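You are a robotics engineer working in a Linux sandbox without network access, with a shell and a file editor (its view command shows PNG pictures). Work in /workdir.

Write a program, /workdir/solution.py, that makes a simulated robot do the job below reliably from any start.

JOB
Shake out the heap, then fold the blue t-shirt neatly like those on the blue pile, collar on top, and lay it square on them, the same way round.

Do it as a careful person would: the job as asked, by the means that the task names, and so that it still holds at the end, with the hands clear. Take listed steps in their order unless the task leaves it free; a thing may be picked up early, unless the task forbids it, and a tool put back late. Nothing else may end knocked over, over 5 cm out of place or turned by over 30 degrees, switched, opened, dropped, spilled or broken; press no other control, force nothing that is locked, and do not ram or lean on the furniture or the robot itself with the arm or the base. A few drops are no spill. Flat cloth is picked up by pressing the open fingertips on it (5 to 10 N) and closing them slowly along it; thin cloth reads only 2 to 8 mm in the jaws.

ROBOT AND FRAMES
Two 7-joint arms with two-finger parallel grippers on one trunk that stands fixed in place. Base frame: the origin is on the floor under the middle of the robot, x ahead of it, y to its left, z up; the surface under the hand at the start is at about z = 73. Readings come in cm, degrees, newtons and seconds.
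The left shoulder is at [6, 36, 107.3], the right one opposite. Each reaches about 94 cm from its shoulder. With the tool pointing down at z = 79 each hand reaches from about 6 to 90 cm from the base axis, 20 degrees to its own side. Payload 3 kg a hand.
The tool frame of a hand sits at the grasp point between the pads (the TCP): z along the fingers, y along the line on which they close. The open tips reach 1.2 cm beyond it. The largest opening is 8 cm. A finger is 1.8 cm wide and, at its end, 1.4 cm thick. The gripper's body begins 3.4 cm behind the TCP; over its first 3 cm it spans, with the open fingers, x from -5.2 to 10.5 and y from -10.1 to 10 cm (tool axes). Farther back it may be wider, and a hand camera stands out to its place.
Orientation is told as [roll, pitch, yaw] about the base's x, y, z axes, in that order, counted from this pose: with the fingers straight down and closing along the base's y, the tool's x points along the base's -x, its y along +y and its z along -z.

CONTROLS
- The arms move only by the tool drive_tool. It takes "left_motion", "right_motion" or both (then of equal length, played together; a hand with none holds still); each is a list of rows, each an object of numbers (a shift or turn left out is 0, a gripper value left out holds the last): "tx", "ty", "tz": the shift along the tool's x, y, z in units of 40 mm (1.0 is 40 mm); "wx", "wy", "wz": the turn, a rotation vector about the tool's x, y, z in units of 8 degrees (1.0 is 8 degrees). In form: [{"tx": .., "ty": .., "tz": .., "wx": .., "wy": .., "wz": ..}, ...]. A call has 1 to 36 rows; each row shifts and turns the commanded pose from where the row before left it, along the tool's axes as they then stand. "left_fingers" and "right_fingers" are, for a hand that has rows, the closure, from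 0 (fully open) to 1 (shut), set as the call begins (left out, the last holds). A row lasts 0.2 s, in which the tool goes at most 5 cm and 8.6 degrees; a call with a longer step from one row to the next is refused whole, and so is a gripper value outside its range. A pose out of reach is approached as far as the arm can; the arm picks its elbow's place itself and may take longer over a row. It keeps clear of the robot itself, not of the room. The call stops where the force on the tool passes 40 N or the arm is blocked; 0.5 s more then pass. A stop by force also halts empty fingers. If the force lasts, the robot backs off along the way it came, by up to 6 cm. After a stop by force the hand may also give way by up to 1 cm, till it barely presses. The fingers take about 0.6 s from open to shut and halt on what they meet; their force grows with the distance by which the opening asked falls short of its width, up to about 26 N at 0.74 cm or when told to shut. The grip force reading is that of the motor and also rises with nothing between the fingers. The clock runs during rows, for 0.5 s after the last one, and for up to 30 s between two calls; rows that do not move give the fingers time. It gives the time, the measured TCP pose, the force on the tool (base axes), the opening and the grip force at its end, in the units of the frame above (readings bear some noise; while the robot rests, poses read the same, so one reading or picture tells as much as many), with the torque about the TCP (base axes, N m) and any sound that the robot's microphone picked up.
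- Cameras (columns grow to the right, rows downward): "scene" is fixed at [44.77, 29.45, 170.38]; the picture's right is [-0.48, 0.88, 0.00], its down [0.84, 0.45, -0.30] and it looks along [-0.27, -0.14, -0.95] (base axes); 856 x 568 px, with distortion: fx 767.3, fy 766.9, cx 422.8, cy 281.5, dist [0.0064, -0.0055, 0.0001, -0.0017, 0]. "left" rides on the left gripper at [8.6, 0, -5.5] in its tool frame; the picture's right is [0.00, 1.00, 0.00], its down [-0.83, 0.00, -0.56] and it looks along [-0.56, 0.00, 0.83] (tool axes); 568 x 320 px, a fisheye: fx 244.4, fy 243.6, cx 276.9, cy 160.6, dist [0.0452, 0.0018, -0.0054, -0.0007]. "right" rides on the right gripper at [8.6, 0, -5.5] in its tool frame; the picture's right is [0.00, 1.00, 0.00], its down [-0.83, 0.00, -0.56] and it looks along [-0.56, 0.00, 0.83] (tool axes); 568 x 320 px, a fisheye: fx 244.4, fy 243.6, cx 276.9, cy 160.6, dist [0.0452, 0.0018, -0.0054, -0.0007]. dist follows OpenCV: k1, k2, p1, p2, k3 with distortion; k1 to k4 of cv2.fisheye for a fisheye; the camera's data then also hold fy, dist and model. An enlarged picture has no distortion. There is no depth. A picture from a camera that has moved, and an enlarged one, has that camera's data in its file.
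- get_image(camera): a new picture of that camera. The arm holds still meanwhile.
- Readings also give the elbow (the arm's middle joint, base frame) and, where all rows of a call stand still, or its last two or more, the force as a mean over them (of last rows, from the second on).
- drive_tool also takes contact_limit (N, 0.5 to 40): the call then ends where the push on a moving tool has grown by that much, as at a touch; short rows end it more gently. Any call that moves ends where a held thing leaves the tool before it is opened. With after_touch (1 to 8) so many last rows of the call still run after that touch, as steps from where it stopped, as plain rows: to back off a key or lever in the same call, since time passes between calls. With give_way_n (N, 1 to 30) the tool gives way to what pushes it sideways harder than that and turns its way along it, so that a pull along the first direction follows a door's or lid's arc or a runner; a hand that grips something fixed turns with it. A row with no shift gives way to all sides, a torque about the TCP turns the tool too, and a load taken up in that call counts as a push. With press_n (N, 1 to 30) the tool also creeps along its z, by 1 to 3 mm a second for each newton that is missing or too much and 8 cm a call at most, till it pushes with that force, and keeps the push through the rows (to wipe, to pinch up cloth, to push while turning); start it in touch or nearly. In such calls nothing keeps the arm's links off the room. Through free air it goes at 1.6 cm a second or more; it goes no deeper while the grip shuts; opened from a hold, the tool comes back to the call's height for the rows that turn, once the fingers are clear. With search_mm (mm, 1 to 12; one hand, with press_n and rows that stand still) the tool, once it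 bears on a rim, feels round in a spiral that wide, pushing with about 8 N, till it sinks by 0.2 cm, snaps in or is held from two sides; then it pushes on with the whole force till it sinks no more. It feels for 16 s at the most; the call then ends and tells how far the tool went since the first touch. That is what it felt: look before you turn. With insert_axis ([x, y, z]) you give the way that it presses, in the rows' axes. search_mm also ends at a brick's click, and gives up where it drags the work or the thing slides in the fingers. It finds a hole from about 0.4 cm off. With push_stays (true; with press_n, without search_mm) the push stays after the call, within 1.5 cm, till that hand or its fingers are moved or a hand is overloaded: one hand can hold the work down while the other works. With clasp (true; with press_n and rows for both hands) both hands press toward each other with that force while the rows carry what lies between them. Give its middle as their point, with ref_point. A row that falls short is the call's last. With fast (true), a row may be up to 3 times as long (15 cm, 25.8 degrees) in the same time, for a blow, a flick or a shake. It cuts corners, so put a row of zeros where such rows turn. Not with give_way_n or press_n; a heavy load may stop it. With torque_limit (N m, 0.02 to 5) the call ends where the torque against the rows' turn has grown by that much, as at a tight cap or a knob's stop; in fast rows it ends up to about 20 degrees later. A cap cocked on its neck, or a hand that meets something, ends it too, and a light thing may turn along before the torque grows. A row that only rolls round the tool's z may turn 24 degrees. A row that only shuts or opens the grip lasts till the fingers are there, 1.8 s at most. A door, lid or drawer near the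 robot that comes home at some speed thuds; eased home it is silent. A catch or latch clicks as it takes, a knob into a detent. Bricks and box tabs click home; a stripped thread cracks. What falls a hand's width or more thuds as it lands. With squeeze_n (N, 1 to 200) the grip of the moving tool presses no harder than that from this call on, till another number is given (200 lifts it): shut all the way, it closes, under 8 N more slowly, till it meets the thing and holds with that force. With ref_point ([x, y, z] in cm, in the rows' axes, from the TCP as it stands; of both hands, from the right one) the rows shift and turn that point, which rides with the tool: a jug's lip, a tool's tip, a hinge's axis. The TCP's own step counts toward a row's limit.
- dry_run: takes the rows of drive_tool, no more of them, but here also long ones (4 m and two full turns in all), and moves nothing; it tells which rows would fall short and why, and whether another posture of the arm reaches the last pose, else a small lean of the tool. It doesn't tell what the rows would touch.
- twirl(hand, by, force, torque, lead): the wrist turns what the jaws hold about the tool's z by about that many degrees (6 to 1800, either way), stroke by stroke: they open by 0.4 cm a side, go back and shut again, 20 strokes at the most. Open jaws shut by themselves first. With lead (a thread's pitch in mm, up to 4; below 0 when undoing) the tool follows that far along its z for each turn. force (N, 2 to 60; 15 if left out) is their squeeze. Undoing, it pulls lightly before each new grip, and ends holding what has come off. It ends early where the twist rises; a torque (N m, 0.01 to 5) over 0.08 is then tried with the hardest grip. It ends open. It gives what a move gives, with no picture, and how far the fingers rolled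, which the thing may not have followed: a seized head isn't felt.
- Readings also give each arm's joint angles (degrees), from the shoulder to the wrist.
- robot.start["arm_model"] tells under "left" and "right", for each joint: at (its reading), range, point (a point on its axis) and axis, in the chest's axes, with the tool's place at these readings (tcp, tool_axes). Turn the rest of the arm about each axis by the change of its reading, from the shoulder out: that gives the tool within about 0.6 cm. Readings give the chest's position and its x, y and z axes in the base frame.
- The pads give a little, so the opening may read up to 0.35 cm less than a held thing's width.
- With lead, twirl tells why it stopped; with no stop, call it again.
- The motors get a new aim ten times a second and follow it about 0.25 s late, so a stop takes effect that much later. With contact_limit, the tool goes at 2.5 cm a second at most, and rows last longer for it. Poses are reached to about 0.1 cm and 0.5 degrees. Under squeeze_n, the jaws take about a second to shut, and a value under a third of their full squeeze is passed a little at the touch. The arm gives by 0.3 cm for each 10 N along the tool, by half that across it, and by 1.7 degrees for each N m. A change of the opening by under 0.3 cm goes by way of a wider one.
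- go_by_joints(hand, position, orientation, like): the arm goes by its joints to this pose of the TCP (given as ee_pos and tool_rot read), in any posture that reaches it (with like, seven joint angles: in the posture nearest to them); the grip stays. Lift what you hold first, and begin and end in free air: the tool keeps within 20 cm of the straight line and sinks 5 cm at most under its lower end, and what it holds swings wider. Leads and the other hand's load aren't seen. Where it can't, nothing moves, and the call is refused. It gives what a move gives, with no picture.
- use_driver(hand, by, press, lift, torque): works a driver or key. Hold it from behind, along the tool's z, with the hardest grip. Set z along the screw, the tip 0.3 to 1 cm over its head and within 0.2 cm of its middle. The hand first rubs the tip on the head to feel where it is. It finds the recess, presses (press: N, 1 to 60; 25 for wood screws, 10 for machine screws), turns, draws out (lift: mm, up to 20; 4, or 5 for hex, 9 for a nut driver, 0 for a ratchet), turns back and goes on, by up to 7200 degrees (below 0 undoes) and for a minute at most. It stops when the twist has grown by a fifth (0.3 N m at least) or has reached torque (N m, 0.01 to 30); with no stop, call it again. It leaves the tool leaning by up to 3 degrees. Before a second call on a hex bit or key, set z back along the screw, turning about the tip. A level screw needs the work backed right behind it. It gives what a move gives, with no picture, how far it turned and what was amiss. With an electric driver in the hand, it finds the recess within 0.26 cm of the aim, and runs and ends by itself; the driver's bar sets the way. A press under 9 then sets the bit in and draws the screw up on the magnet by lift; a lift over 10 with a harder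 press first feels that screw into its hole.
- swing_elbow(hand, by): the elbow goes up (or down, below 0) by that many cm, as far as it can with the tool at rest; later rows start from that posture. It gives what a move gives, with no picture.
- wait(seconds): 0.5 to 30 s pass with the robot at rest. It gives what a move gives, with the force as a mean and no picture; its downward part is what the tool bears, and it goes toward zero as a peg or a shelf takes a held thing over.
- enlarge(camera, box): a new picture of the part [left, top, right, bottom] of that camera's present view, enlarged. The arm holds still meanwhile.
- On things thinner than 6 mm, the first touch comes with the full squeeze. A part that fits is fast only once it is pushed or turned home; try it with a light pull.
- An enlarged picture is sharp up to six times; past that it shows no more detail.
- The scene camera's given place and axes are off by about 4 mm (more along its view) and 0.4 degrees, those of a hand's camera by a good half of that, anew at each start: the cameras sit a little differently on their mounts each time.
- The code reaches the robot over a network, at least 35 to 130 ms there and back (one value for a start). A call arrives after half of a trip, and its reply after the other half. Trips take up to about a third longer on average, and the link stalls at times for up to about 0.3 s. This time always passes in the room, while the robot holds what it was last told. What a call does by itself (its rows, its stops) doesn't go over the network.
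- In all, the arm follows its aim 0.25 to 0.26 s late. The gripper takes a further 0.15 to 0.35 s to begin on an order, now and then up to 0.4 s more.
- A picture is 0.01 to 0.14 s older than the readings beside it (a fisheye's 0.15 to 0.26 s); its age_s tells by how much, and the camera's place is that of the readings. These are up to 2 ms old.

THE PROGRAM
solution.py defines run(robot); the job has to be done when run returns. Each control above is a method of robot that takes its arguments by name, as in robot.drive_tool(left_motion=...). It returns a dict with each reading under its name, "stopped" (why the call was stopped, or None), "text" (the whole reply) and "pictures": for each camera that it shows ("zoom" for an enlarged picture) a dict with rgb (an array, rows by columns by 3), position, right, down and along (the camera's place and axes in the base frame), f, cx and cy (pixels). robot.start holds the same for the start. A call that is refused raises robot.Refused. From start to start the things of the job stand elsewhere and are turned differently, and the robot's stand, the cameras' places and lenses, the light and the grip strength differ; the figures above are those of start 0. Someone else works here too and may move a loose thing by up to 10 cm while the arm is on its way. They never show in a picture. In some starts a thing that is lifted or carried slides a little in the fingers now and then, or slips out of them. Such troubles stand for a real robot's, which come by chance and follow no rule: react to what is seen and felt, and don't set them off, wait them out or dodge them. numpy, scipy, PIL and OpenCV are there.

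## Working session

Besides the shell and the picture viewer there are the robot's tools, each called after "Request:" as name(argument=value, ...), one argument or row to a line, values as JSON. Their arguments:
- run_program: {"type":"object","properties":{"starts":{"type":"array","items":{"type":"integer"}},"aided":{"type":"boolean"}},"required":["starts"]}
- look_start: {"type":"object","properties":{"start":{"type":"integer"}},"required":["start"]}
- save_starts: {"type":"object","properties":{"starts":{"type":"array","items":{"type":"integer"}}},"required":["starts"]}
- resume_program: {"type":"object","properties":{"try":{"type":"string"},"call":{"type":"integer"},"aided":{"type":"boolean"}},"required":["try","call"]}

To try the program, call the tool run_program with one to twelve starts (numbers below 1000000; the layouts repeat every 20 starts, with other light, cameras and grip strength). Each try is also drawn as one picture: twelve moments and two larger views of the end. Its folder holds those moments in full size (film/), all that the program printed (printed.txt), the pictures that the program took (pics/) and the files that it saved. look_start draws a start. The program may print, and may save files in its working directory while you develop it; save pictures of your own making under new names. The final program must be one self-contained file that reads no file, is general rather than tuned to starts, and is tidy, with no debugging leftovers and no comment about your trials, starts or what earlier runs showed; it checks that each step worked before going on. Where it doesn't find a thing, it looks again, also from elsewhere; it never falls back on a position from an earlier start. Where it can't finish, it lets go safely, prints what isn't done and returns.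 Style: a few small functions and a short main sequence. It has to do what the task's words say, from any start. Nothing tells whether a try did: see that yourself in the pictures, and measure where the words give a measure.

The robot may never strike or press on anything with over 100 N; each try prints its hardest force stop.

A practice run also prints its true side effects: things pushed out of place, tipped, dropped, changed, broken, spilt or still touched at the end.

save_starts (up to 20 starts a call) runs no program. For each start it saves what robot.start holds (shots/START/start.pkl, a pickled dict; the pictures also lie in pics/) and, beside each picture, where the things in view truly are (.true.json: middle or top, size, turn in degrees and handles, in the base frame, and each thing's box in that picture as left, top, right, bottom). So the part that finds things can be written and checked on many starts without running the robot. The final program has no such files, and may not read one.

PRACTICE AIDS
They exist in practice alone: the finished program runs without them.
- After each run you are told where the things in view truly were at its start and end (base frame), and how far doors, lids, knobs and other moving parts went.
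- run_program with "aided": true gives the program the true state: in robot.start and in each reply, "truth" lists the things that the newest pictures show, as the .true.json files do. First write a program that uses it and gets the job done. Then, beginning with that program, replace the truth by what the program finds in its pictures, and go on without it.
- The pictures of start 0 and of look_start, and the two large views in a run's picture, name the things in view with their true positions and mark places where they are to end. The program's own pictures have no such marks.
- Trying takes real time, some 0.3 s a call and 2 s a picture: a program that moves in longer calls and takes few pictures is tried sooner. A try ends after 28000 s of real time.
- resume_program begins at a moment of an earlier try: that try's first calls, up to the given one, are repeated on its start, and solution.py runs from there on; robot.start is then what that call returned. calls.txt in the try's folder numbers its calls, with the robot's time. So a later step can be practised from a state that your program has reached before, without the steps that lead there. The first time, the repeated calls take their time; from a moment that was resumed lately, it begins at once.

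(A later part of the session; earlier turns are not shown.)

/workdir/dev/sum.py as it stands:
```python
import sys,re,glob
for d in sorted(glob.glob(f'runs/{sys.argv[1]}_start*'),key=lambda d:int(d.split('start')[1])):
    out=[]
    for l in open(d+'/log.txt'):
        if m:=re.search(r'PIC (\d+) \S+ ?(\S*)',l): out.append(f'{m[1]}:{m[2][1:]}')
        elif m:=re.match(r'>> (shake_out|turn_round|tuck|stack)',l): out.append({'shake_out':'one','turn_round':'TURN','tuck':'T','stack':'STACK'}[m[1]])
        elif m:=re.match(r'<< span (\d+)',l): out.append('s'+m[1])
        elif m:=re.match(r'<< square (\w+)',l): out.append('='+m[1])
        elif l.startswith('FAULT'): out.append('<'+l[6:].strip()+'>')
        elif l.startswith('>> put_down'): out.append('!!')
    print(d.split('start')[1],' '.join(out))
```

Request:
run_program(
  starts=[88,89,90,91,92,93,94,95,96,97,98,99],
  aided=true,
)

```text
start 88: the program ran to its end; ended at 535 s after 275 calls; force stops 0; side effects: none; picture: runs/031_start88/film.png
truly, at the start (base frame, cm): blue t-shirt middle [35.0, 28.1, 76.5], its own corners (two of the hem, then the upper outer ends) [[35.7, 32.2, 73.1], [37.6, 27.1, 73.2], [35.7, 17.0, 73.2], [29.2, 31.9, 73.1]], the middle of its top edge [35.2, 26.0, 79.5], 18% lying open; folded blue t-shirt middle [42.3, 2.3, 76.1], turned -75.0 degrees; brass hasp pin middle [48.1, 67.0, 73.9], turned -90.0 degrees; folded blue t-shirt middle [43.3, 3.6, 74.0], turned -77.0 degrees
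truly, at the end (base frame, cm): blue t-shirt middle [55.5, 7.5, 77.3], its own corners (two of the hem, then the upper outer ends) [[50.3, 13.9, 73.6], [52.8, 1.5, 77.3], [53.2, 7.2, 74.9], [54.5, 7.7, 73.9]], the middle of its top edge [56.2, 10.9, 73.2], 18% lying open; folded blue t-shirt middle [42.3, 2.3, 76.1], turned -74.0 degrees; folded blue t-shirt middle [43.3, 3.6, 74.0], turned -77.0 degrees; blue star banner middle [82.8, 25.0, 74.9], its own corners [[81.7, 33.6, 73.1], [74.0, 25.2, 73.8], [91.1, 19.5, 73.1], [81.6, 33.2, 73.7]], 25% lying open
truly, parts that move: cedar case lid turns from 0 (shut) to 100 (open) degrees: 100 at the start, 100 to 100 on the way, 100 at the end
setback: the shirt does not come to lie flat
setback: injected
setback: a pinch missed
setback: a pinch missed
setback: a pinch missed

start 89: the program ran to its end; ended at 533 s after 300 calls; force stops 0; side effects: none; picture: runs/031_start89/film.png
truly, at the start (base frame, cm): blue t-shirt middle [35.0, 28.0, 76.5], its own corners (two of the hem, then the upper outer ends) [[35.7, 32.2, 73.1], [37.7, 27.1, 73.2], [35.7, 17.0, 73.2], [29.3, 31.8, 73.1]], the middle of its top edge [35.2, 26.0, 79.5], 18% lying open; folded blue t-shirt middle [45.6, 2.1, 76.1], turned -71.0 degrees; brass hasp pin middle [48.1, 67.0, 73.9], turned -90.0 degrees; folded blue t-shirt middle [46.5, 3.1, 74.0], turned -74.0 degrees; blue star banner middle [82.9, 24.8, 75.1], its own corners [[81.7, 33.5, 73.1], [74.0, 24.7, 73.9], [91.1, 19.5, 73.1], [81.6, 32.8, 74.2]], 25% lying open
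truly, at the end (base frame, cm): blue t-shirt middle [57.2, 11.8, 76.7], its own corners (two of the hem, then the upper outer ends) [[51.7, 19.9, 73.2], [60.0, 2.6, 76.3], [56.0, 10.6, 73.1], [58.6, 11.3, 74.0]], the middle of its top edge [59.6, 17.0, 73.2], 18% lying open; folded blue t-shirt middle [45.6, 2.1, 76.1], turned -71.0 degrees; folded blue t-shirt middle [46.5, 3.1, 74.0], turned -74.0 degrees; blue star banner middle [82.8, 24.9, 74.9], its own corners [[81.7, 33.7, 73.1], [73.8, 25.3, 73.7], [91.1, 19.5, 73.1], [81.5, 33.1, 73.8]], 25% lying open
truly, parts that move: cedar case lid turns from 0 (shut) to 100 (open) degrees: 100 at the start, 100 to 100 on the way, 100 at the end
setback: the sides do not lie straight
setback: injected
setback: a pinch missed
setback: a pinch missed
setback: a pinch missed
setback: a pinch missed
setback: a pinch missed
setback: a pinch missed

start 90: the program ran to its end; ended at 569 s after 273 calls; force stops 0; side effects: none; picture: runs/031_start90/film.png
truly, at the start (base frame, cm): blue t-shirt middle [34.6, 25.3, 76.3], its own corners (two of the hem, then the upper outer ends) [[42.6, 26.2, 73.1], [35.5, 25.1, 73.1], [29.8, 35.2, 73.1], [40.2, 18.1, 73.1]], the middle of its top edge [26.1, 27.7, 73.5], 20% lying open; folded blue t-shirt middle [45.8, 2.1, 76.1], turned -85.0 degrees; brass hasp pin middle [48.1, 67.0, 73.9], turned -90.0 degrees; folded blue t-shirt middle [47.0, 2.8, 74.0], turned -88.0 degrees; cedar flag case middle [46.0, 81.8, 75.5], turned -90.0 degrees
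truly, at the end (base frame, cm): blue t-shirt middle [48.7, 35.0, 73.6], its own corners (two of the hem, then the upper outer ends) [[29.3, 49.2, 74.1], [26.7, 23.8, 73.3], [57.7, 20.3, 73.1], [63.6, 46.0, 74.7]], the middle of its top edge [67.7, 35.6, 73.9], 82% lying open; folded blue t-shirt middle [45.8, 2.1, 76.1], turned -85.0 degrees; folded blue t-shirt middle [47.0, 2.8, 74.0], turned -88.0 degrees
truly, parts that move: cedar case lid turns from 0 (shut) to 100 (open) degrees: 100 at the start, 100 to 100 on the way, 100 at the end
setback: injected
setback: the shirt slipped out
setback: the shirt does not come to lie flat
setback: a move was cut short

start 91: the program ran to its end; ended at 622 s after 310 calls; force stops 0; side effects: none; picture: runs/031_start91/film.png
truly, at the start (base frame, cm): blue t-shirt middle [34.6, 25.3, 76.3], its own corners (two of the hem, then the upper outer ends) [[42.6, 26.2, 73.1], [35.5, 25.1, 73.1], [29.8, 35.2, 73.1], [40.2, 18.1, 73.1]], the middle of its top edge [26.1, 27.7, 73.5], 20% lying open; folded blue t-shirt middle [46.5, -3.7, 76.1], turned -97.0 degrees; folded blue t-shirt middle [47.5, -4.0, 74.0], turned -99.0 degrees; brass hasp pin middle [48.1, 67.0, 73.9], turned -90.0 degrees
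truly, at the end (base frame, cm): blue t-shirt middle [48.5, 35.6, 76.4], its own corners (two of the hem, then the upper outer ends) [[41.2, 32.0, 73.1], [46.7, 31.0, 73.2], [50.9, 35.6, 76.4], [51.7, 43.8, 73.1]], the middle of its top edge [49.9, 29.7, 73.2], 16% lying open; brass hasp pin middle [48.1, 67.0, 73.9], turned -90.0 degrees; folded blue t-shirt middle [46.5, -3.7, 76.1], turned -97.0 degrees; folded blue t-shirt middle [47.5, -4.0, 74.0], turned -99.0 degrees; red-striped flag middle [83.3, 48.2, 74.7], its own corners [[83.9, 60.2, 73.1], [76.6, 50.4, 73.1], [89.0, 34.4, 73.1], [90.7, 55.5, 74.4]], 24% lying open; blue star banner middle [82.8, 24.9, 74.8], its own corners [[81.7, 33.8, 73.1], [73.9, 25.3, 73.9], [91.1, 19.5, 73.1], [81.6, 33.3, 73.6]], 25% lying open; cedar flag case middle [46.0, 81.8, 75.5], turned -90.0 degrees
truly, parts that move: cedar case lid turns from 0 (shut) to 100 (open) degrees: 100 at the start, 100 to 100 on the way, 100 at the end
setback: the sides do not lie straight
setback: injected

start 92: the program ran to its end; ended at 438 s after 212 calls; force stops 0; side effects: none; picture: runs/031_start92/film.png
truly, at the start (base frame, cm): blue t-shirt middle [35.4, 28.7, 76.3], its own corners (two of the hem, then the upper outer ends) [[27.4, 27.8, 73.1], [34.5, 28.9, 73.1], [40.2, 18.8, 73.1], [29.8, 35.9, 73.1]], the middle of its top edge [43.9, 26.3, 73.5], 19% lying open; brass hasp pin middle [48.1, 67.0, 73.9], turned -90.0 degrees; folded blue t-shirt middle [50.6, 1.2, 76.1], turned -88.0 degrees; folded blue t-shirt middle [51.6, 1.7, 74.0], turned -90.0 degrees; cedar flag case middle [46.0, 81.8, 75.5], turned -90.0 degrees
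truly, at the end (base frame, cm): blue t-shirt middle [49.9, 1.5, 78.4], its own corners (two of the hem, then the upper outer ends) [[61.1, 7.5, 78.6], [61.4, -4.6, 79.2], [55.1, 2.8, 78.5], [54.7, -0.1, 78.7]], the middle of its top edge [58.6, 2.6, 78.5], 29% lying open; folded blue t-shirt middle [50.6, 1.2, 76.1], turned -88.0 degrees; folded blue t-shirt middle [51.6, 1.7, 74.0], turned -90.0 degrees
truly, parts that move: cedar case lid turns from 0 (shut) to 100 (open) degrees: 100 at the start, 100 to 100 on the way, 100 at the end
setback: injected

start 93: the program ran to its end; ended at 533 s after 298 calls; force stops 1, the hardest at 40 N; side effects: none; picture: runs/031_start93/film.png
truly, at the start (base frame, cm): blue t-shirt middle [35.4, 28.7, 76.3], its own corners (two of the hem, then the upper outer ends) [[27.4, 27.8, 73.1], [34.5, 28.9, 73.1], [40.2, 18.8, 73.1], [29.8, 35.9, 73.1]], the middle of its top edge [43.9, 26.3, 73.5], 19% lying open; folded blue t-shirt middle [47.9, 1.9, 76.1], turned -97.0 degrees; folded blue t-shirt middle [48.8, 1.5, 74.0], turned -100.0 degrees
truly, at the end (base frame, cm): blue t-shirt middle [48.1, 33.8, 76.2], its own corners (two of the hem, then the upper outer ends) [[44.7, 34.7, 73.1], [48.0, 28.3, 73.2], [47.7, 35.8, 74.8], [48.8, 40.5, 73.5]], the middle of its top edge [52.3, 31.1, 74.3], 15% lying open; folded blue t-shirt middle [47.9, 1.9, 76.1], turned -97.0 degrees; folded blue t-shirt middle [48.8, 1.5, 74.0], turned -100.0 degrees
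truly, parts that move: cedar case lid turns from 0 (shut) to 100 (open) degrees: 100 at the start, 100 to 100 on the way, 100 at the end
setback: a move was cut short
setback: injected
setback: a pinch missed
setback: a pinch missed
setback: a pinch missed
setback: a pinch missed
setback: a pinch missed
setback: a pinch missed

start 94: the program ran to its end; ended at 466 s after 227 calls; force stops 0; side effects: none; picture: runs/031_start94/film.png
truly, at the start (base frame, cm): blue t-shirt middle [35.0, 28.1, 76.5], its own corners (two of the hem, then the upper outer ends) [[35.7, 32.2, 73.1], [37.6, 27.1, 73.2], [35.7, 17.0, 73.2], [29.2, 31.9, 73.1]], the middle of its top edge [35.2, 26.0, 79.5], 18% lying open; folded blue t-shirt middle [51.4, 0.5, 76.1], turned -87.0 degrees; folded blue t-shirt middle [52.5, 1.1, 74.0], turned -90.0 degrees; brass hasp pin middle [48.1, 67.0, 73.9], turned -90.0 degrees
truly, at the end (base frame, cm): blue t-shirt middle [51.7, 1.1, 78.8], its own corners (two of the hem, then the upper outer ends) [[61.2, 6.2, 77.6], [58.8, -4.1, 79.5], [54.1, 0.0, 79.5], [56.6, -0.6, 79.2]], the middle of its top edge [61.5, 1.2, 77.5], 26% lying open; folded blue t-shirt middle [51.4, 0.5, 76.1], turned -87.0 degrees; folded blue t-shirt middle [52.5, 1.1, 74.0], turned -90.0 degrees
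truly, parts that move: cedar case lid turns from 0 (shut) to 100 (open) degrees: 100 at the start, 100 to 100 on the way, 100 at the end
setback: injected

start 95: the program ran to its end; ended at 287 s after 148 calls; force stops 0; side effects: none; picture: runs/031_start95/film.png
truly, at the start (base frame, cm): blue t-shirt middle [35.0, 26.0, 76.5], its own corners (two of the hem, then the upper outer ends) [[34.3, 21.8, 73.1], [32.3, 26.9, 73.2], [34.3, 37.0, 73.2], [40.7, 22.2, 73.1]], the middle of its top edge [34.7, 28.0, 79.5], 18% lying open; folded blue t-shirt middle [40.8, -0.3, 76.1], turned -97.0 degrees; folded blue t-shirt middle [41.8, -0.7, 74.0], turned -100.0 degrees; brass hasp pin middle [48.1, 67.0, 73.9], turned -90.0 degrees
truly, at the end (base frame, cm): blue t-shirt middle [40.7, -0.4, 78.7], its own corners (two of the hem, then the upper outer ends) [[51.1, 3.8, 78.3], [48.1, -5.6, 79.0], [43.5, -3.6, 80.4], [44.3, -1.4, 78.7]], the middle of its top edge [50.6, -0.5, 77.3], 27% lying open; folded blue t-shirt middle [40.8, -0.3, 76.1], turned -97.0 degrees; folded blue t-shirt middle [41.8, -0.7, 74.0], turned -100.0 degrees
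truly, parts that move: cedar case lid turns from 0 (shut) to 100 (open) degrees: 100 at the start, 100 to 100 on the way, 100 at the end
setback: injected

start 96: the program ran to its end; ended at 520 s after 268 calls; force stops 0; side effects: none; picture: runs/031_start96/film.png
truly, at the start (base frame, cm): blue t-shirt middle [35.0, 28.0, 76.5], its own corners (two of the hem, then the upper outer ends) [[35.7, 32.2, 73.1], [37.7, 27.1, 73.2], [35.7, 17.0, 73.2], [29.3, 31.8, 73.1]], the middle of its top edge [35.2, 26.0, 79.5], 18% lying open; folded blue t-shirt middle [42.3, -3.3, 76.1], turned -94.0 degrees; folded blue t-shirt middle [43.3, -3.4, 74.0], turned -97.0 degrees; brass hasp pin middle [48.1, 67.0, 73.9], turned -90.0 degrees
truly, at the end (base frame, cm): blue t-shirt middle [39.4, -1.9, 78.5], its own corners (two of the hem, then the upper outer ends) [[50.7, 6.1, 78.2], [49.8, -8.9, 78.4], [43.1, -1.7, 78.2], [43.5, -5.2, 78.7]], the middle of its top edge [48.9, -3.0, 78.4], 28% lying open; folded blue t-shirt middle [42.3, -3.3, 76.1], turned -94.0 degrees; folded blue t-shirt middle [43.3, -3.4, 74.0], turned -97.0 degrees
truly, parts that move: cedar case lid turns from 0 (shut) to 100 (open) degrees: 100 at the start, 100 to 100 on the way, 100 at the end
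setback: injected
setback: the shirt does not come to lie flat
setback: the shirt does not lie square on the pile
setback: no part of the shirt is within reach

start 97: the program ran to its end; ended at 369 s after 181 calls; force stops 0; side effects: none; picture: runs/031_start97/film.png
truly, at the start (base frame, cm): blue t-shirt middle [35.0, 26.0, 76.5], its own corners (two of the hem, then the upper outer ends) [[34.3, 21.8, 73.1], [32.3, 26.9, 73.2], [34.3, 37.0, 73.2], [40.7, 22.2, 73.1]], the middle of its top edge [34.7, 28.0, 79.5], 18% lying open; folded blue t-shirt middle [46.1, 3.4, 76.1], turned -64.0 degrees; folded blue t-shirt middle [46.8, 4.0, 74.0], turned -66.0 degrees; brass hasp pin middle [48.1, 67.0, 73.9], turned -90.0 degrees
truly, at the end (base frame, cm): blue t-shirt middle [45.1, 3.5, 78.8], its own corners (two of the hem, then the upper outer ends) [[44.1, 15.9, 77.8], [55.5, 0.8, 78.6], [48.2, 8.2, 77.8], [49.1, 2.8, 79.0]], the middle of its top edge [53.8, 8.1, 77.4], 27% lying open; folded blue t-shirt middle [46.1, 3.4, 76.1], turned -64.0 degrees; folded blue t-shirt middle [46.8, 4.0, 74.0], turned -66.0 degrees
truly, parts that move: cedar case lid turns from 0 (shut) to 100 (open) degrees: 100 at the start, 100 to 100 on the way, 100 at the end
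setback: injected

start 98: the program ran to its end; ended at 674 s after 329 calls; force stops 0; side effects: none; picture: runs/031_start98/film.png
truly, at the start (base frame, cm): blue t-shirt middle [35.0, 26.0, 76.5], its own corners (two of the hem, then the upper outer ends) [[34.3, 21.8, 73.1], [32.3, 26.9, 73.2], [34.3, 37.0, 73.2], [40.7, 22.2, 73.1]], the middle of its top edge [34.8, 28.0, 79.5], 18% lying open; folded blue t-shirt middle [44.4, 3.5, 76.1], turned -69.0 degrees; folded blue t-shirt middle [45.2, 4.4, 74.0], turned -71.0 degrees; brass hasp pin middle [48.1, 67.0, 73.9], turned -90.0 degrees
truly, at the end (base frame, cm): blue t-shirt middle [44.4, 4.2, 78.8], its own corners (two of the hem, then the upper outer ends) [[50.8, 13.3, 78.3], [54.1, 0.1, 78.4], [49.6, 4.0, 78.8], [49.1, 6.7, 78.4]], the middle of its top edge [53.7, 8.8, 77.3], 27% lying open; folded blue t-shirt middle [44.4, 3.5, 76.1], turned -69.0 degrees; folded blue t-shirt middle [45.2, 4.4, 74.0], turned -71.0 degrees
truly, parts that move: cedar case lid turns from 0 (shut) to 100 (open) degrees: 100 at the start, 100 to 100 on the way, 100 at the end
setback: injected

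start 99: the program ran to its end; ended at 655 s after 321 calls; force stops 0; side effects: none; picture: runs/031_start99/film.png
truly, at the start (base frame, cm): blue t-shirt middle [35.0, 28.0, 76.5], its own corners (two of the hem, then the upper outer ends) [[35.7, 32.2, 73.1], [37.7, 27.1, 73.2], [35.7, 17.0, 73.2], [29.3, 31.8, 73.1]], the middle of its top edge [35.2, 26.0, 79.5], 18% lying open; folded blue t-shirt middle [51.2, -1.5, 76.1], turned -110.0 degrees; folded blue t-shirt middle [52.1, -1.3, 74.0], turned -112.0 degrees; brass hasp pin middle [48.1, 67.0, 73.9], turned -90.0 degrees; cedar flag case middle [46.0, 81.8, 75.5], turned -90.0 degrees
truly, at the end (base frame, cm): blue t-shirt middle [50.6, -1.0, 78.5], its own corners (two of the hem, then the upper outer ends) [[61.1, 3.2, 79.0], [56.6, -7.9, 78.6], [51.7, -6.3, 80.2], [53.7, -4.5, 80.0]], the middle of its top edge [60.5, -5.1, 77.4], 27% lying open; folded blue t-shirt middle [50.8, -1.5, 76.1], turned -111.0 degrees; folded blue t-shirt middle [51.7, -1.2, 74.0], turned -113.0 degrees
truly, parts that move: cedar case lid turns from 0 (shut) to 100 (open) degrees: 100 at the start, 100 to 100 on the way, 100 at the end
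setback: injected
setback: a move was cut short
```

```bash
cd /workdir; python dev/sum.py 031; grep  'SETBACK\|REFUSED' runs/031*/log.txt | grep -v injected; grep -o 'dry/.*' runs/031*/log.txt | cut -c1-170 | head -30; grep 'stopped' runs/031*/log.txt | grep -v 'as much as' | cut -c1-330
```

```text
88 1:.18 one 2:.35 s49 3:.47 one 4:.38 s45 5:.46 one 6:.4 s47 7:.37 one 8:.54 s51 9:.66 s48 10:.62 s27 11:.88 !! 12:.88 s27 TURN 13:.56 s27 14:.9 T 15:.69 T 16:.51 STACK <['stack', 0, 2] [np.str_('right'), np.str_('left')]> !! 17:.18 one !! 18:.18 one !! 19:.18 one !!
89 1:.18 one 2:.39 s49 3:.49 one 4:.41 s45 5:.49 s51 6:.53 s46 7:.62 s28 8:.89 T 9:.74 !! 10:.74 s33 11:.76 s28 12:.91 T 13:.72 T 14:.5 STACK <['stack', 0, 2] [np.str_('right'), np.str_('left')]> !! 15:.18 one !! 16:.18 one !! 17:.18 one !! 18:.18 one !! 19:.18 one !! 20:.18 one !!
90 1:.2 one <['shake_out', 0, 1] [np.str_('left')]> !! 2:.23 one 3:.4 !! 4:.19 one 5:.37 s47 6:.67 s35 7:.83 s28 8:.82 s27 9:.82 s29 10:.81 s29 11:.82 s30 12:.82 s29 13:.81 s29 14:.82 !! 15:.82 !! 16:.82 s29 17:.82 s28 18:.81 s29 19:.82
91 1:.2 one 2:.3 s36 3:.45 one 4:.44 s49 5:.7 s49 6:.64 s28 7:.88 s28 TURN 8:.61 s29 9:.94 T 10:.74 T 11:.48 !! 12:.48 one 13:.41 s47 14:.58 s43 15:.66 s30 16:.9 s28 TURN 17:.57 s30 18:.94 T 19:.75 T 20:.51 T 21:.5 STACK <['stack', 0, 1, 'low'] [np.str_('left')]> !!
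92 1:.19 one 2:.41 s48 3:.72 s29 TURN 4:.63 s28 <['spread', 0, 1] [np.str_('left')]> !! 5:.18 one 6:.46 s47 7:.43 one 8:.48 s49 9:.55 s48 10:.63 s28 11:.93 T 12:.74 T 13:.51 STACK 14:.29 =True 15:.29
93 1:.19 one 2:.39 !! 3:.4 one 4:.39 s47 5:.65 s37 6:.77 s51 7:.57 s47 8:.62 s28 9:.9 s28 TURN 10:.64 s28 11:.92 T 12:.75 T 13:.51 STACK <['stack', 0, 1] [np.str_('left')]> !! 14:.15 one !! 15:.15 one !! 16:.15 one !! 17:.15 one !! 18:.15 one !! 19:.15 one !!
94 1:.18 one 2:.41 s49 3:.48 one 4:.37 <['lift_by', 0, 1] [np.str_('right')]> !! 5:.21 one 6:.36 s42 7:.48 s35 8:.89 s44 9:.65 s28 10:.89 s28 TURN 11:.57 s29 12:.94 T 13:.71 T 14:.5 STACK 15:.26 =True 16:.26
95 1:.18 one <['shake_out', 0, 1] [np.str_('left')]> !! 2:.21 one 3:.41 s45 4:.66 s27 5:.88 s29 TURN 6:.64 s28 7:.92 T 8:.7 T 9:.49 STACK 10:.27 =True 11:.27
96 1:.18 one 2:.44 s48 3:.49 one 4:.47 s47 <['spread', 0, 1] [np.str_('left')]> !! 5:.19 one 6:.47 s47 7:.53 s38 8:.47 one 9:.43 s46 10:.48 one 11:.39 s41 12:.62 s31 13:.84 s48 14:.68 s28 15:.92 !! 16:.92 T 17:.71 T 18:.5 STACK 19:.28 =False !! 20:.28 one !!
97 1:.18 one <['shake_out', 0, 1] [np.str_('left')]> !! 2:.16 one 3:.44 s43 4:.49 s41 5:.48 one 6:.43 s47 7:.72 s28 TURN 8:.62 s30 9:.89 T 10:.71 T 11:.47 STACK 12:.27 =True 13:.27
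98 1:.18 one 2:.55 one 3:.41 s46 4:.65 s28 5:.93 s28 TURN 6:.6 s27 7:.9 T <['tuck', 0, 1] [np.str_('right')]> !! 8:.3 one 9:.36 s47 10:.59 s42 11:.53 s45 12:.35 one 13:.44 s48 14:.57 s43 15:.68 s27 16:.89 s27 TURN 17:.56 s27 18:.91 T 19:.67 T 20:.49 STACK 21:.27 =True 22:.27
99 1:.18 one 2:.37 s41 3:.7 s45 4:.64 s27 5:.93 s27 TURN 6:.64 s28 7:.94 T <['tuck', 0, 1] [np.str_('left')]> !! 8:.21 one 9:.37 s41 10:.48 one 11:.47 s48 12:.68 s47 13:.63 s26 14:.9 s47 15:.65 s27 16:.97 s27 TURN 17:.64 s29 18:.89 T 19:.68 T 20:.5 STACK 21:.27 =True !!
runs/031_start88/log.txt:<< SETBACK in lay_flat the shirt does not come to lie flat
runs/031_start88/log.txt:<< SETBACK in pinch a pinch missed
runs/031_start88/log.txt:<< SETBACK in shake_out a pinch missed
runs/031_start88/log.txt:<< SETBACK in take_off a pinch missed
runs/031_start88/log.txt:<< SETBACK in pinch a pinch missed
runs/031_start88/log.txt:<< SETBACK in shake_out a pinch missed
runs/031_start88/log.txt:<< SETBACK in take_off a pinch missed
runs/031_start88/log.txt:<< SETBACK in pinch a pinch missed
runs/031_start88/log.txt:<< SETBACK in shake_out a pinch missed
runs/031_start88/log.txt:<< SETBACK in take_off a pinch missed
runs/031_start89/log.txt:<< SETBACK in pinch a pinch missed
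runs/031_start89/log.txt:<< SETBACK in shake_out a pinch missed
runs/031_start89/log.txt:<< SETBACK in take_off a pinch missed
runs/031_start89/log.txt:<< SETBACK in pinch a pinch missed
runs/031_start89/log.txt:<< SETBACK in shake_out a pinch missed
runs/031_start89/log.txt:<< SETBACK in take_off a pinch missed
runs/031_start89/log.txt:<< SETBACK in pinch a pinch missed
runs/031_start89/log.txt:<< SETBACK in shake_out a pinch missed
runs/031_start89/log.txt:<< SETBACK in take_off a pinch missed
runs/031_start89/log.txt:<< SETBACK in pinch a pinch missed
runs/031_start89/log.txt:<< SETBACK in shake_out a pinch missed
runs/031_start89/log.txt:<< SETBACK in take_off a pinch missed
runs/031_start89/log.txt:<< SETBACK in pinch a pinch missed
runs/031_start89/log.txt:<< SETBACK in shake_out a pinch missed
runs/031_start89/log.txt:<< SETBACK in take_off a pinch missed
runs/031_start89/log.txt:<< SETBACK in pinch a pinch missed
runs/031_start89/log.txt:<< SETBACK in shake_out a pinch missed
runs/031_start89/log.txt:<< SETBACK in take_off a pinch missed
runs/031_start90/log.txt:<< SETBACK in lift_by the shirt slipped out
runs/031_start90/log.txt:<< SETBACK in spread the shirt slipped out
runs/031_start90/log.txt:<< SETBACK in lay_flat the shirt slipped out
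runs/031_start90/log.txt:<< SETBACK in lay_flat the shirt does not come to lie flat
runs/031_start90/log.txt:<< SETBACK in pinch a move was cut short
runs/031_start90/log.txt:<< SETBACK in lift_by a move was cut short
runs/031_start90/log.txt:<< SETBACK in spread a move was cut short
runs/031_start90/log.txt:<< SETBACK in lay_flat a move was cut short
runs/031_start93/log.txt:<< SETBACK in lift_by a move was cut short
runs/031_start93/log.txt:<< SETBACK in spread a move was cut short
runs/031_start93/log.txt:<< SETBACK in lay_flat a move was cut short
runs/031_start93/log.txt:#106 [glance<look] REFUSED go_by_joints it found no way there; nothing moved
runs/031_start93/log.txt:<< SETBACK in pinch a pinch missed
runs/031_start93/log.txt:<< SETBACK in shake_out a pinch missed
runs/031_start93/log.txt:<< SETBACK in take_off a pinch missed
runs/031_start93/log.txt:<< SETBACK in pinch a pinch missed
runs/031_start93/log.txt:<< SETBACK in shake_out a pinch missed
runs/031_start93/log.txt:<< SETBACK in take_off a pinch missed
runs/031_start93/log.txt:<< SETBACK in pinch a pinch missed
runs/031_start93/log.txt:<< SETBACK in shake_out a pinch missed
runs/031_start93/log.txt:<< SETBACK in take_off a pinch missed
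runs/031_start93/log.txt:<< SETBACK in pinch a pinch missed
runs/031_start93/log.txt:<< SETBACK in shake_out a pinch missed
runs/031_start93/log.txt:<< SETBACK in take_off a pinch missed
runs/031_start93/log.txt:<< SETBACK in pinch a pinch missed
runs/031_start93/log.txt:<< SETBACK in shake_out a pinch missed
runs/031_start93/log.txt:<< SETBACK in take_off a pinch missed
runs/031_start93/log.txt:<< SETBACK in pinch a pinch missed
runs/031_start93/log.txt:<< SETBACK in shake_out a pinch missed
runs/031_start93/log.txt:<< SETBACK in take_off a pinch missed
runs/031_start96/log.txt:<< SETBACK in lay_flat the shirt does not come to lie flat
runs/031_start96/log.txt:<< SETBACK in shake_out no part of the shirt is within reach
runs/031_start96/log.txt:<< SETBACK in take_off no part of the shirt is within reach
runs/031_start98/log.txt:#326 [glance<pat] REFUSED go_by_joints it found no way there; nothing moved
runs/031_start90/log.txt:dry/21 left hand would fall short: row 6 (row 6: joint 4 at its end (1 is at the shoulder); short by 2.7 cm and 3.0 degrees; another posture of t
runs/031_start90/log.txt:dry/22 left hand would fall short: row 7, 8, 9 (row 7: joint 4 at its end (1 is at the shoulder); short by 3.0 cm and 3.0 degrees; another postur
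runs/031_start96/log.txt:dry/18 left hand would fall short: row 1, 2, 3, 4, 5, 6, 7, 8, 9, 10 (row 1: the arm would meet the other arm; short by 3.0 cm and 8.0 degrees; a
runs/031_start96/log.txt:dry/18 left hand would fall short: row 1, 2, 3, 4, 5, 6, 7, 8, 9, 10 (row 1: the arm would meet the other arm; short by 3.6 cm and 9.0 degrees; a
runs/031_start96/log.txt:dry/18 left hand would fall short: row 1, 2, 3, 4, 5, 6, 7, 8, 9, 10 (row 1: the arm would meet the other arm; short by 3.0 cm and 8.0 degrees; a
runs/031_start96/log.txt:dry/18 left hand would fall short: row 1, 2, 3, 4, 5, 6, 7, 8, 9, 10 (row 1: the arm would meet the other arm; short by 2.3 cm and 6.0 degrees; a
runs/031_start98/log.txt:dry/20 right hand would fall short: row 6, 7, 8 (row 6: the arm would meet the robot's body; short by 1.6 cm and 0.0 degrees; another posture of 
runs/031_start99/log.txt:dry/20 left hand would fall short: row 6 (row 6: joint 4 at its end (1 is at the shoulder); short by 2.8 cm and 3.0 degrees; another posture of t
runs/031_start90/log.txt:#34 [lift_by<spread] 643r 69.0s |l [54.1,59.2,120.7] [0,0,-3] F[1.1,-0.5,-0.3] w0.37 |r [49.7,16.5,120.7] [0,0,-169] F[0.4,-0.1,0.7] w0.0 stopped in row 3 (right hand): the held thing left the tool; the commanded pose is now the measured one
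runs/031_start93/log.txt:#21 [lift_by<spread] 321r 36.4s |l [61.3,56.3,79.4] [0,0,-51] F[-0.7,-1.5,3.0] w0.3 |r [30.3,24.8,78.5] [0,0,119] F[0.8,-0.3,3.4] w0.21 stopped in row 3 (left hand): the force on the tool passed its limit at 40 N (the readings are from after the stop); the commanded pose is now the measured one
```

```bash
cd /workdir; ls; ls dev; wc -l dev/main.py dev/dbg.py; cat dev/main.py | sed -n 1,330p
```

```text
dev
pics
runs
shots
solution.py
start0
cal.py
dbg.py
drymap.py
e1.py
e10.py
e11.py
e12.py
e13.py
e14.py
e15.py
e16.py
e17.py
e18.py
e19.py
e2.py
e20.py
e3.py
e4.py
e5.py
e6.py
e7.py
e8.py
e9.py
ed.py
fake.py
lib0.py
lib1.py
m0.py
m1.py
m2.py
m3.py
m4.py
m5.py
main.py
main_v1.py
main_v3.py
main_v4.py
map.py
orth.py
ov.py
ov0.png
ov1.png
ov2.png
ov3.png
ov4.png
see.py
sheet.py
smoke.py
sum.py
t.png
t2.png
  750 dev/main.py
   81 dev/dbg.py
  831 total
"""Shakes out the heaped t-shirt, folds it and lays it on the pile.

The shirt is shaken and spread until it lies face up with its hem toward the robot. Each side is then
tucked under, and the strip is lifted at its middle and laid on the pile, collar half on top.
Every step is chosen from a fresh look. Lengths are in cm and angles in degrees, in the base frame.
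"""
from collections import namedtuple
from contextlib import suppress
from itertools import permutations, product

import cv2
import numpy as np
from scipy import ndimage
from scipy.optimize import brentq
from scipy.spatial.transform import Rotation

HANDS = ("left", "right")
SHOULDER = {"left": np.array([6.0, 36.0, 107.3]), "right": np.array([6.0, -36.0, 107.3])}
YAW_MIDDLE = {"left": -45.0, "right": 45.0}     # of the wrist's range, from the arm's own bearing
TOOL_DOWN = np.diag([-1.0, 1.0, -1.0])
TABLE, PILE_TOP = 73.0, 77.2
TOUCH = 74.5                                    # height of the grasp point with the tips on flat cloth
HANG = 121.0                                    # height at which the whole shirt hangs free
LEFT_LIMIT = 61.0                               # beyond it a lowered hand comes too near the case
PATIENCE = 1800.0                               # seconds after which no new attempt is begun
LINE = 84.0                                     # bearing from the right hand to the left one while laying

# The shirt: hem width, length, and the big star's distance from the hem.
HEM, LENGTH, STAR = 30.2, 43.4, 29.4
# A folded shirt: width, length, and the big star's distance from the fold.
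FOLDED_WIDTH, FOLDED_LENGTH, FOLDED_STAR = 18.4, 22.0, 7.2
# The strip is tucked narrower than that, since its sides open a little while it hangs.
STRIP = 16.8

CELL = 0.2
GRID = np.stack(np.meshgrid(np.arange(16, 80, CELL), np.arange(-24, 72, CELL), indexing="ij"), -1)

Corner = namedtuple("Corner", "tip inward score")
Grip = namedtuple("Grip", "centre inward")
Hem = namedtuple("Hem", "fit frame span")


class Setback(Exception):
    """A step did not work: the shirt is put down and looked at again."""


# ---------------------------------------------------------------- geometry

def heading(degrees):
    return np.array([np.cos(np.radians(degrees)), np.sin(np.radians(degrees))])


def bearing(vector):
    return float(np.degrees(np.arctan2(vector[1], vector[0])))


def wrap(angle, middle=0.0, period=360.0):
    return (angle - middle + period / 2) % period - period / 2 + middle


def length(vector):
    return np.linalg.norm(vector, axis=-1)


class Frame:
    """Table coordinates: v runs along the given bearing and u to the left of it."""

    def __init__(self, origin, angle):
        self.origin, self.angle = np.asarray(origin, float), angle
        self.ahead, self.left = heading(angle), heading(angle + 90)

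    def point(self, v, u=0.0):
        return self.origin + np.multiply.outer(v, self.ahead) + np.multiply.outer(u, self.left)

    def local(self, points):
        return (points - self.origin) @ self.ahead, (points - self.origin) @ self.left

    def patch(self, v_range, u_range):
        return self.point(*np.meshgrid(np.arange(*v_range, 0.5), np.arange(*u_range, 0.5))).reshape(-1, 2)


def spot(xy, z, yaw, lean=(0.0, 0.0)):
    """A waypoint of one hand; lean is the way, in degrees, in which its fingers point off the vertical."""
    return np.array([*xy, z, *lean, yaw], float)


def tilt(lean):
    return Rotation.from_rotvec([lean[1], -lean[0], 0], degrees=True).as_matrix()


def tool_pose(hand, point):
    """Position and axes at a waypoint, leaned as far as needed to keep the elbow within its range."""
    position = point[:3]
    axes = tilt(point[3:5]) @ Rotation.from_euler("z", point[5], degrees=True).as_matrix() @ TOOL_DOWN
    out = heading(bearing(position - SHOULDER[hand]))

    def stretch(degrees):
        fingers = tilt(degrees * out) @ axes[:, 2]
        arm = position - 20.7 * fingers - SHOULDER[hand]
        along = arm @ fingers
        return np.hypot(along, length(arm - along * fingers) - 8.8)

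    for side, limit, most in ((1, 70.6, 60), (-1, 21.5, -35)):
        if side * (stretch(0) - limit) > 0:
            if side * (stretch(most) - limit) > 0:
                raise Setback("a waypoint is out of reach")
            return position, tilt(brentq(lambda degrees: stretch(degrees) - limit, 0, most) * out) @ axes
    return position, axes


class Hold:
    """Two hands a span apart. The line is the bearing from the right hand to the left one."""

    def __init__(self, span, turns, splay=(0.0, 0.0)):
        self.span, self.turns, self.splay = span, turns, splay

    def at(self, middle, z, line, lean=(0.0, 0.0), wider=0.0):
        along = heading(line)
        return {hand: spot(middle + side * along * (self.span + wider) / 2, z, line + turn, lean - side * splay * along)
                for hand, side, turn, splay in zip(HANDS, (1, -1), self.turns, self.splay)}


# ---------------------------------------------------------------- arms

class Arms:
    """Moves the hands along ways (lists of {hand: waypoint}) and keeps the latest readings."""

    def __init__(self, robot):
        self.robot, self.state = robot, robot.start
        self.at, self.aim = {}, {}
        for hand in HANDS:
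            self.read(hand)

    def read(self, hand):
        """Takes a hand's waypoint and aim from its measured pose."""
        position = np.array(self.state[hand + "_ee_pos"])
        turn = Rotation.from_euler("xyz", self.state[hand + "_tool_rot"], degrees=True).as_matrix()
        lean = np.degrees(np.arccos(min(turn[2, 2], 1))) * heading(bearing(-turn[:, 2]))
        yaw = wrap(bearing((tilt(-lean) @ turn)[:, 0]), bearing(position - SHOULDER[hand]) + YAW_MIDDLE[hand])
        self.at[hand], self.aim[hand] = np.r_[position, lean, yaw], (position, turn @ TOOL_DOWN)

    def width(self, hand):
        return self.state[hand + "_width"]

    def span(self):
        return length(self.at["left"][:3] - self.at["right"][:3])

    def holds(self, hand):
        return 0.1 < self.width(hand) < 1.7

    def motions(self, poses):
        motions = {}
        for hand in poses:
            rows = motions[hand + "_motion"] = []
            for (position, axes), (target, turned) in zip([self.aim[hand]] + poses[hand], poses[hand]):
                shift = axes.T @ (target - position) / 4
                turn = Rotation.from_matrix(axes.T @ turned).as_rotvec(degrees=True) / 8
                rows.append(dict(zip(("tx", "ty", "tz", "wx", "wy", "wz"), map(float, np.r_[shift, turn]))))
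        return motions

    def cut(self, way, step, turn):
        """Cuts a way into poses that are at most one step and one turn apart."""
        here = self.at
        poses = {h: [self.aim[h]] for h in HANDS if any(h in point for point in way)}
        for point in way:
            goal = {**here, **point}
            least = max(max(length(goal[h][:3] - here[h][:3]) / step, abs(goal[h][5] - here[h][5]) / turn) for h in poses)
            for count in range(int(least) + 1, int(least) + 30):
                leg = {h: [tool_pose(h, here[h] + (goal[h] - here[h]) * (k + 1) / count) for k in range(count)]
                       for h in poses}
                if all(length(b[0] - a[0]) <= step and np.trace(a[1].T @ b[1]) >= 1 + 2 * np.cos(np.radians(turn))
                       for h in poses for a, b in zip(poses[h][-1:] + leg[h], leg[h])):
                    break
            else:
                raise Setback("a waypoint is out of reach")
            poses, here = {h: poses[h] + leg[h] for h in poses}, goal
        return {h: poses[h][1:] for h in poses}, here

    def can(self, *way):
        try:
            return "fall short" not in self.robot.dry_run(**self.motions(self.cut(way, 16, 40)[0]))["text"]
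        except (Setback, self.robot.Refused):
            return False

    def drive(self, poses, gap=None, **options):
        """Plays poses as rows and tells whether they ran to their end."""
        if gap is not None:
            options.update({h + "_fingers": 1 - gap / 8 for h in poses})
        self.state = self.robot.drive_tool(**self.motions(poses), **options)
        whole = not self.state["stopped"] and "out of reach" not in self.state["text"]
        for hand in poses:
            if whole:
                self.aim[hand] = poses[hand][-1]
            else:
                self.read(hand)
        return whole

    def move(self, *way, step=4.8, **options):
        poses, end = self.cut(way, step, 8.4)
        for first in range(0, max(map(len, poses.values())), 36):
            if not self.drive({h: poses[h][first:first + 36] for h in poses}, **options):
                return False
        self.at = end
        return True

    def go(self, *way, **options):
        if not self.move(*way, **options):
            raise Setback("a move was cut short")

    def carry(self, *way, **options):
        self.go(*way, **options)
        if not all(self.holds(hand) for hand in way[-1]):
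            raise Setback("the shirt slipped out")

    def stay(self, hands, rows=1, **options):
        return self.drive({h: [self.aim[h]] * rows for h in hands}, **options)

    def shifted(self, hands, up, by=(0.0, 0.0)):
        return {h: self.at[h] + np.r_[by, up, 0, 0, 0] for h in hands}

    def swing_to(self, hand, point, posture):
        """Goes to a waypoint by the joints, which also restores the elbow's place."""
        position, axes = tool_pose(hand, point)
        angles = Rotation.from_matrix(axes @ TOOL_DOWN).as_euler("xyz", degrees=True)
        self.state = self.robot.go_by_joints(hand=hand, position=position.tolist(), orientation=angles.tolist(), like=posture)
        self.read(hand)


def pinch(arms, points, deeper=None, least=0.17, gap=4.0, force=3.5):
    """Presses the open fingertips on the cloth at the waypoints and closes them along it.

    A hand that catches less than the least thickness tries again, harder and deeper in the cloth."""
    hands = list(points)
    arms.go(*approach(points), gap=gap)
    for retry in range(3):
        if retry:
            points = {h: points[h] + np.r_[deeper[h] if deeper else (0, 0), 0, 0, 0, 0]
                      for h in points if arms.width(h) < least}
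            if not points:
                break
            arms.stay(points, gap=gap)
            arms.go(arms.shifted(points, 3), above(points, 3), above(points, 0.3))
        for rows, options in ((3, {}), (1, {"gap": 0})):
            if not arms.stay(points, rows, press_n=force + 1.5 * retry, **options):
                raise Setback("a pinch was stopped")
            for hand in points:
                arms.at[hand][:3] = arms.state[hand + "_ee_pos"]
                arms.aim[hand] = arms.at[hand][:3].copy(), arms.aim[hand][1]
    if not all(arms.holds(hand) for hand in hands):
        raise Setback("a pinch missed")


def above(points, height):
    return {hand: point + [0, 0, height, 0, 0, 0] for hand, point in points.items()}


def approach(points):
    return [above(points, height) for height in (10, 7, 3.5, 0.3)]


def release(arms, hands, away=(0.0, 0.0)):
    """Opens the fingers and draws them off sideways, which lays the pinched ridge flat."""
    arms.stay(hands, gap=2.2)
    if any(away):
        arms.move(arms.shifted(hands, 0, away), step=3)
    arms.move(arms.shifted(hands, 15))


def shake(arms, hands, depth):
    low = {h: (arms.aim[h][0] - [0, 0, depth], arms.aim[h][1]) for h in hands}
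    arms.drive({h: ([low[h]] * 2 + [arms.aim[h]] * 2) * 2 for h in hands}, fast=True)


def put_down(arms):
    """Takes whatever still hangs in the hands to the free part of the table, lets go and clears them."""
    shut = [hand for hand in HANDS if arms.width(hand) < 1.7]
    with suppress(Setback, arms.robot.Refused):
        if any(arms.holds(hand) for hand in shut):
            *middle, z = np.mean([arms.at[hand][:3] for hand in shut], axis=0)
            over = np.array([48, 38]) - middle
            if z > PILE_TOP + 6:
                arms.move(arms.shifted(shut, 112 - z), arms.shifted(shut, 112 - z, over), arms.shifted(shut, TOUCH + 4 - z, over))
    arms.stay(HANDS, gap=4)
    for hand in HANDS:
        with suppress(Setback, arms.robot.Refused):
            if arms.at[hand][2] < 88:
                arms.move(arms.shifted([hand], 90 - arms.at[hand][2]))


# ---------------------------------------------------------------- seeing

class View:
    """A picture from above, laid out on the table: the shirt, its print and the pile."""

    def __init__(self, picture, pile):
        self.eye = np.asarray(picture["position"])
        rays = np.dstack([GRID, np.full(GRID.shape[:2], TABLE + 0.3)]) - self.eye
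        rays = rays @ np.array([picture["right"], picture["down"], picture["along"]]).T
        pixels = (picture["f"] * rays[..., :2] / rays[..., 2:] + [picture["cx"], picture["cy"]]).astype(np.float32)
        self.colours = cv2.remap(picture["rgb"], pixels[..., 0], pixels[..., 1], cv2.INTER_LINEAR)
        logs = np.log(cv2.GaussianBlur(self.colours, (0, 0), 0.6) + 6.0)
        logs -= np.median(logs[logs[..., 1] > np.maximum(logs[..., 0], logs[..., 2] + 0.05)], axis=0)
        r, g, b = np.moveaxis(logs, -1, 0)
        free = (GRID[..., 0] < 73.2) & (GRID[..., 1] < 69.5)
        blue = (b - g > 0.35) & (b - r > 0.4) & free
        red = (r - g > 0.45) & (b - g > 0.25) & free
        pale = ndimage.binary_dilation(blue | red, iterations=10) & (GRID[..., 0] > 22.8) & (GRID[..., 1] > -19) & free
        pale &= (r > np.median(r[blue]) + 0.6) & (b - g > 0.05) & ~red & ~blue if blue.any() else False
        white = ndimage.binary_opening(pale & (b - g > 0.12), iterations=2)
        self.cloth = ndimage.binary_fill_holes(ndimage.binary_closing(blue | red | white, iterations=2))
        self.red = red
        self.prints = self.find_prints(pale & self.cloth)
        self.pile = self.find_pile(pile)
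        self.hidden = self.pile_outline() if self.pile else np.zeros_like(free)
        self.shirt = largest(ndimage.binary_opening(self.cloth & ~self.hidden, iterations=2))
        self.points = GRID[self.shirt]
        self.area = len(self.points) * CELL ** 2
        self.front = next((p for p in self.prints if self.share(self.shirt, p.origin) == 1), None)
        self.clear = ndimage.binary_erosion(free & ~self.hidden, iterations=3, border_value=1)

    @staticmethod
    def share(layer, points):
        """The mean of a layer over some points of the table."""
        cells = np.clip(np.round((np.reshape(points, (-1, 2)) - GRID[0, 0]) / CELL), 0, np.array(layer.shape) - 1)
        return layer[tuple(cells.astype(int).T)].mean()

    def raised(self, points, z):
        """Where points seen on the table truly are if they lie at height z."""
        return self.eye[:2] + (points - self.eye[:2]) * (self.eye[2] - z) / (self.eye[2] - TABLE - 0.3)
```

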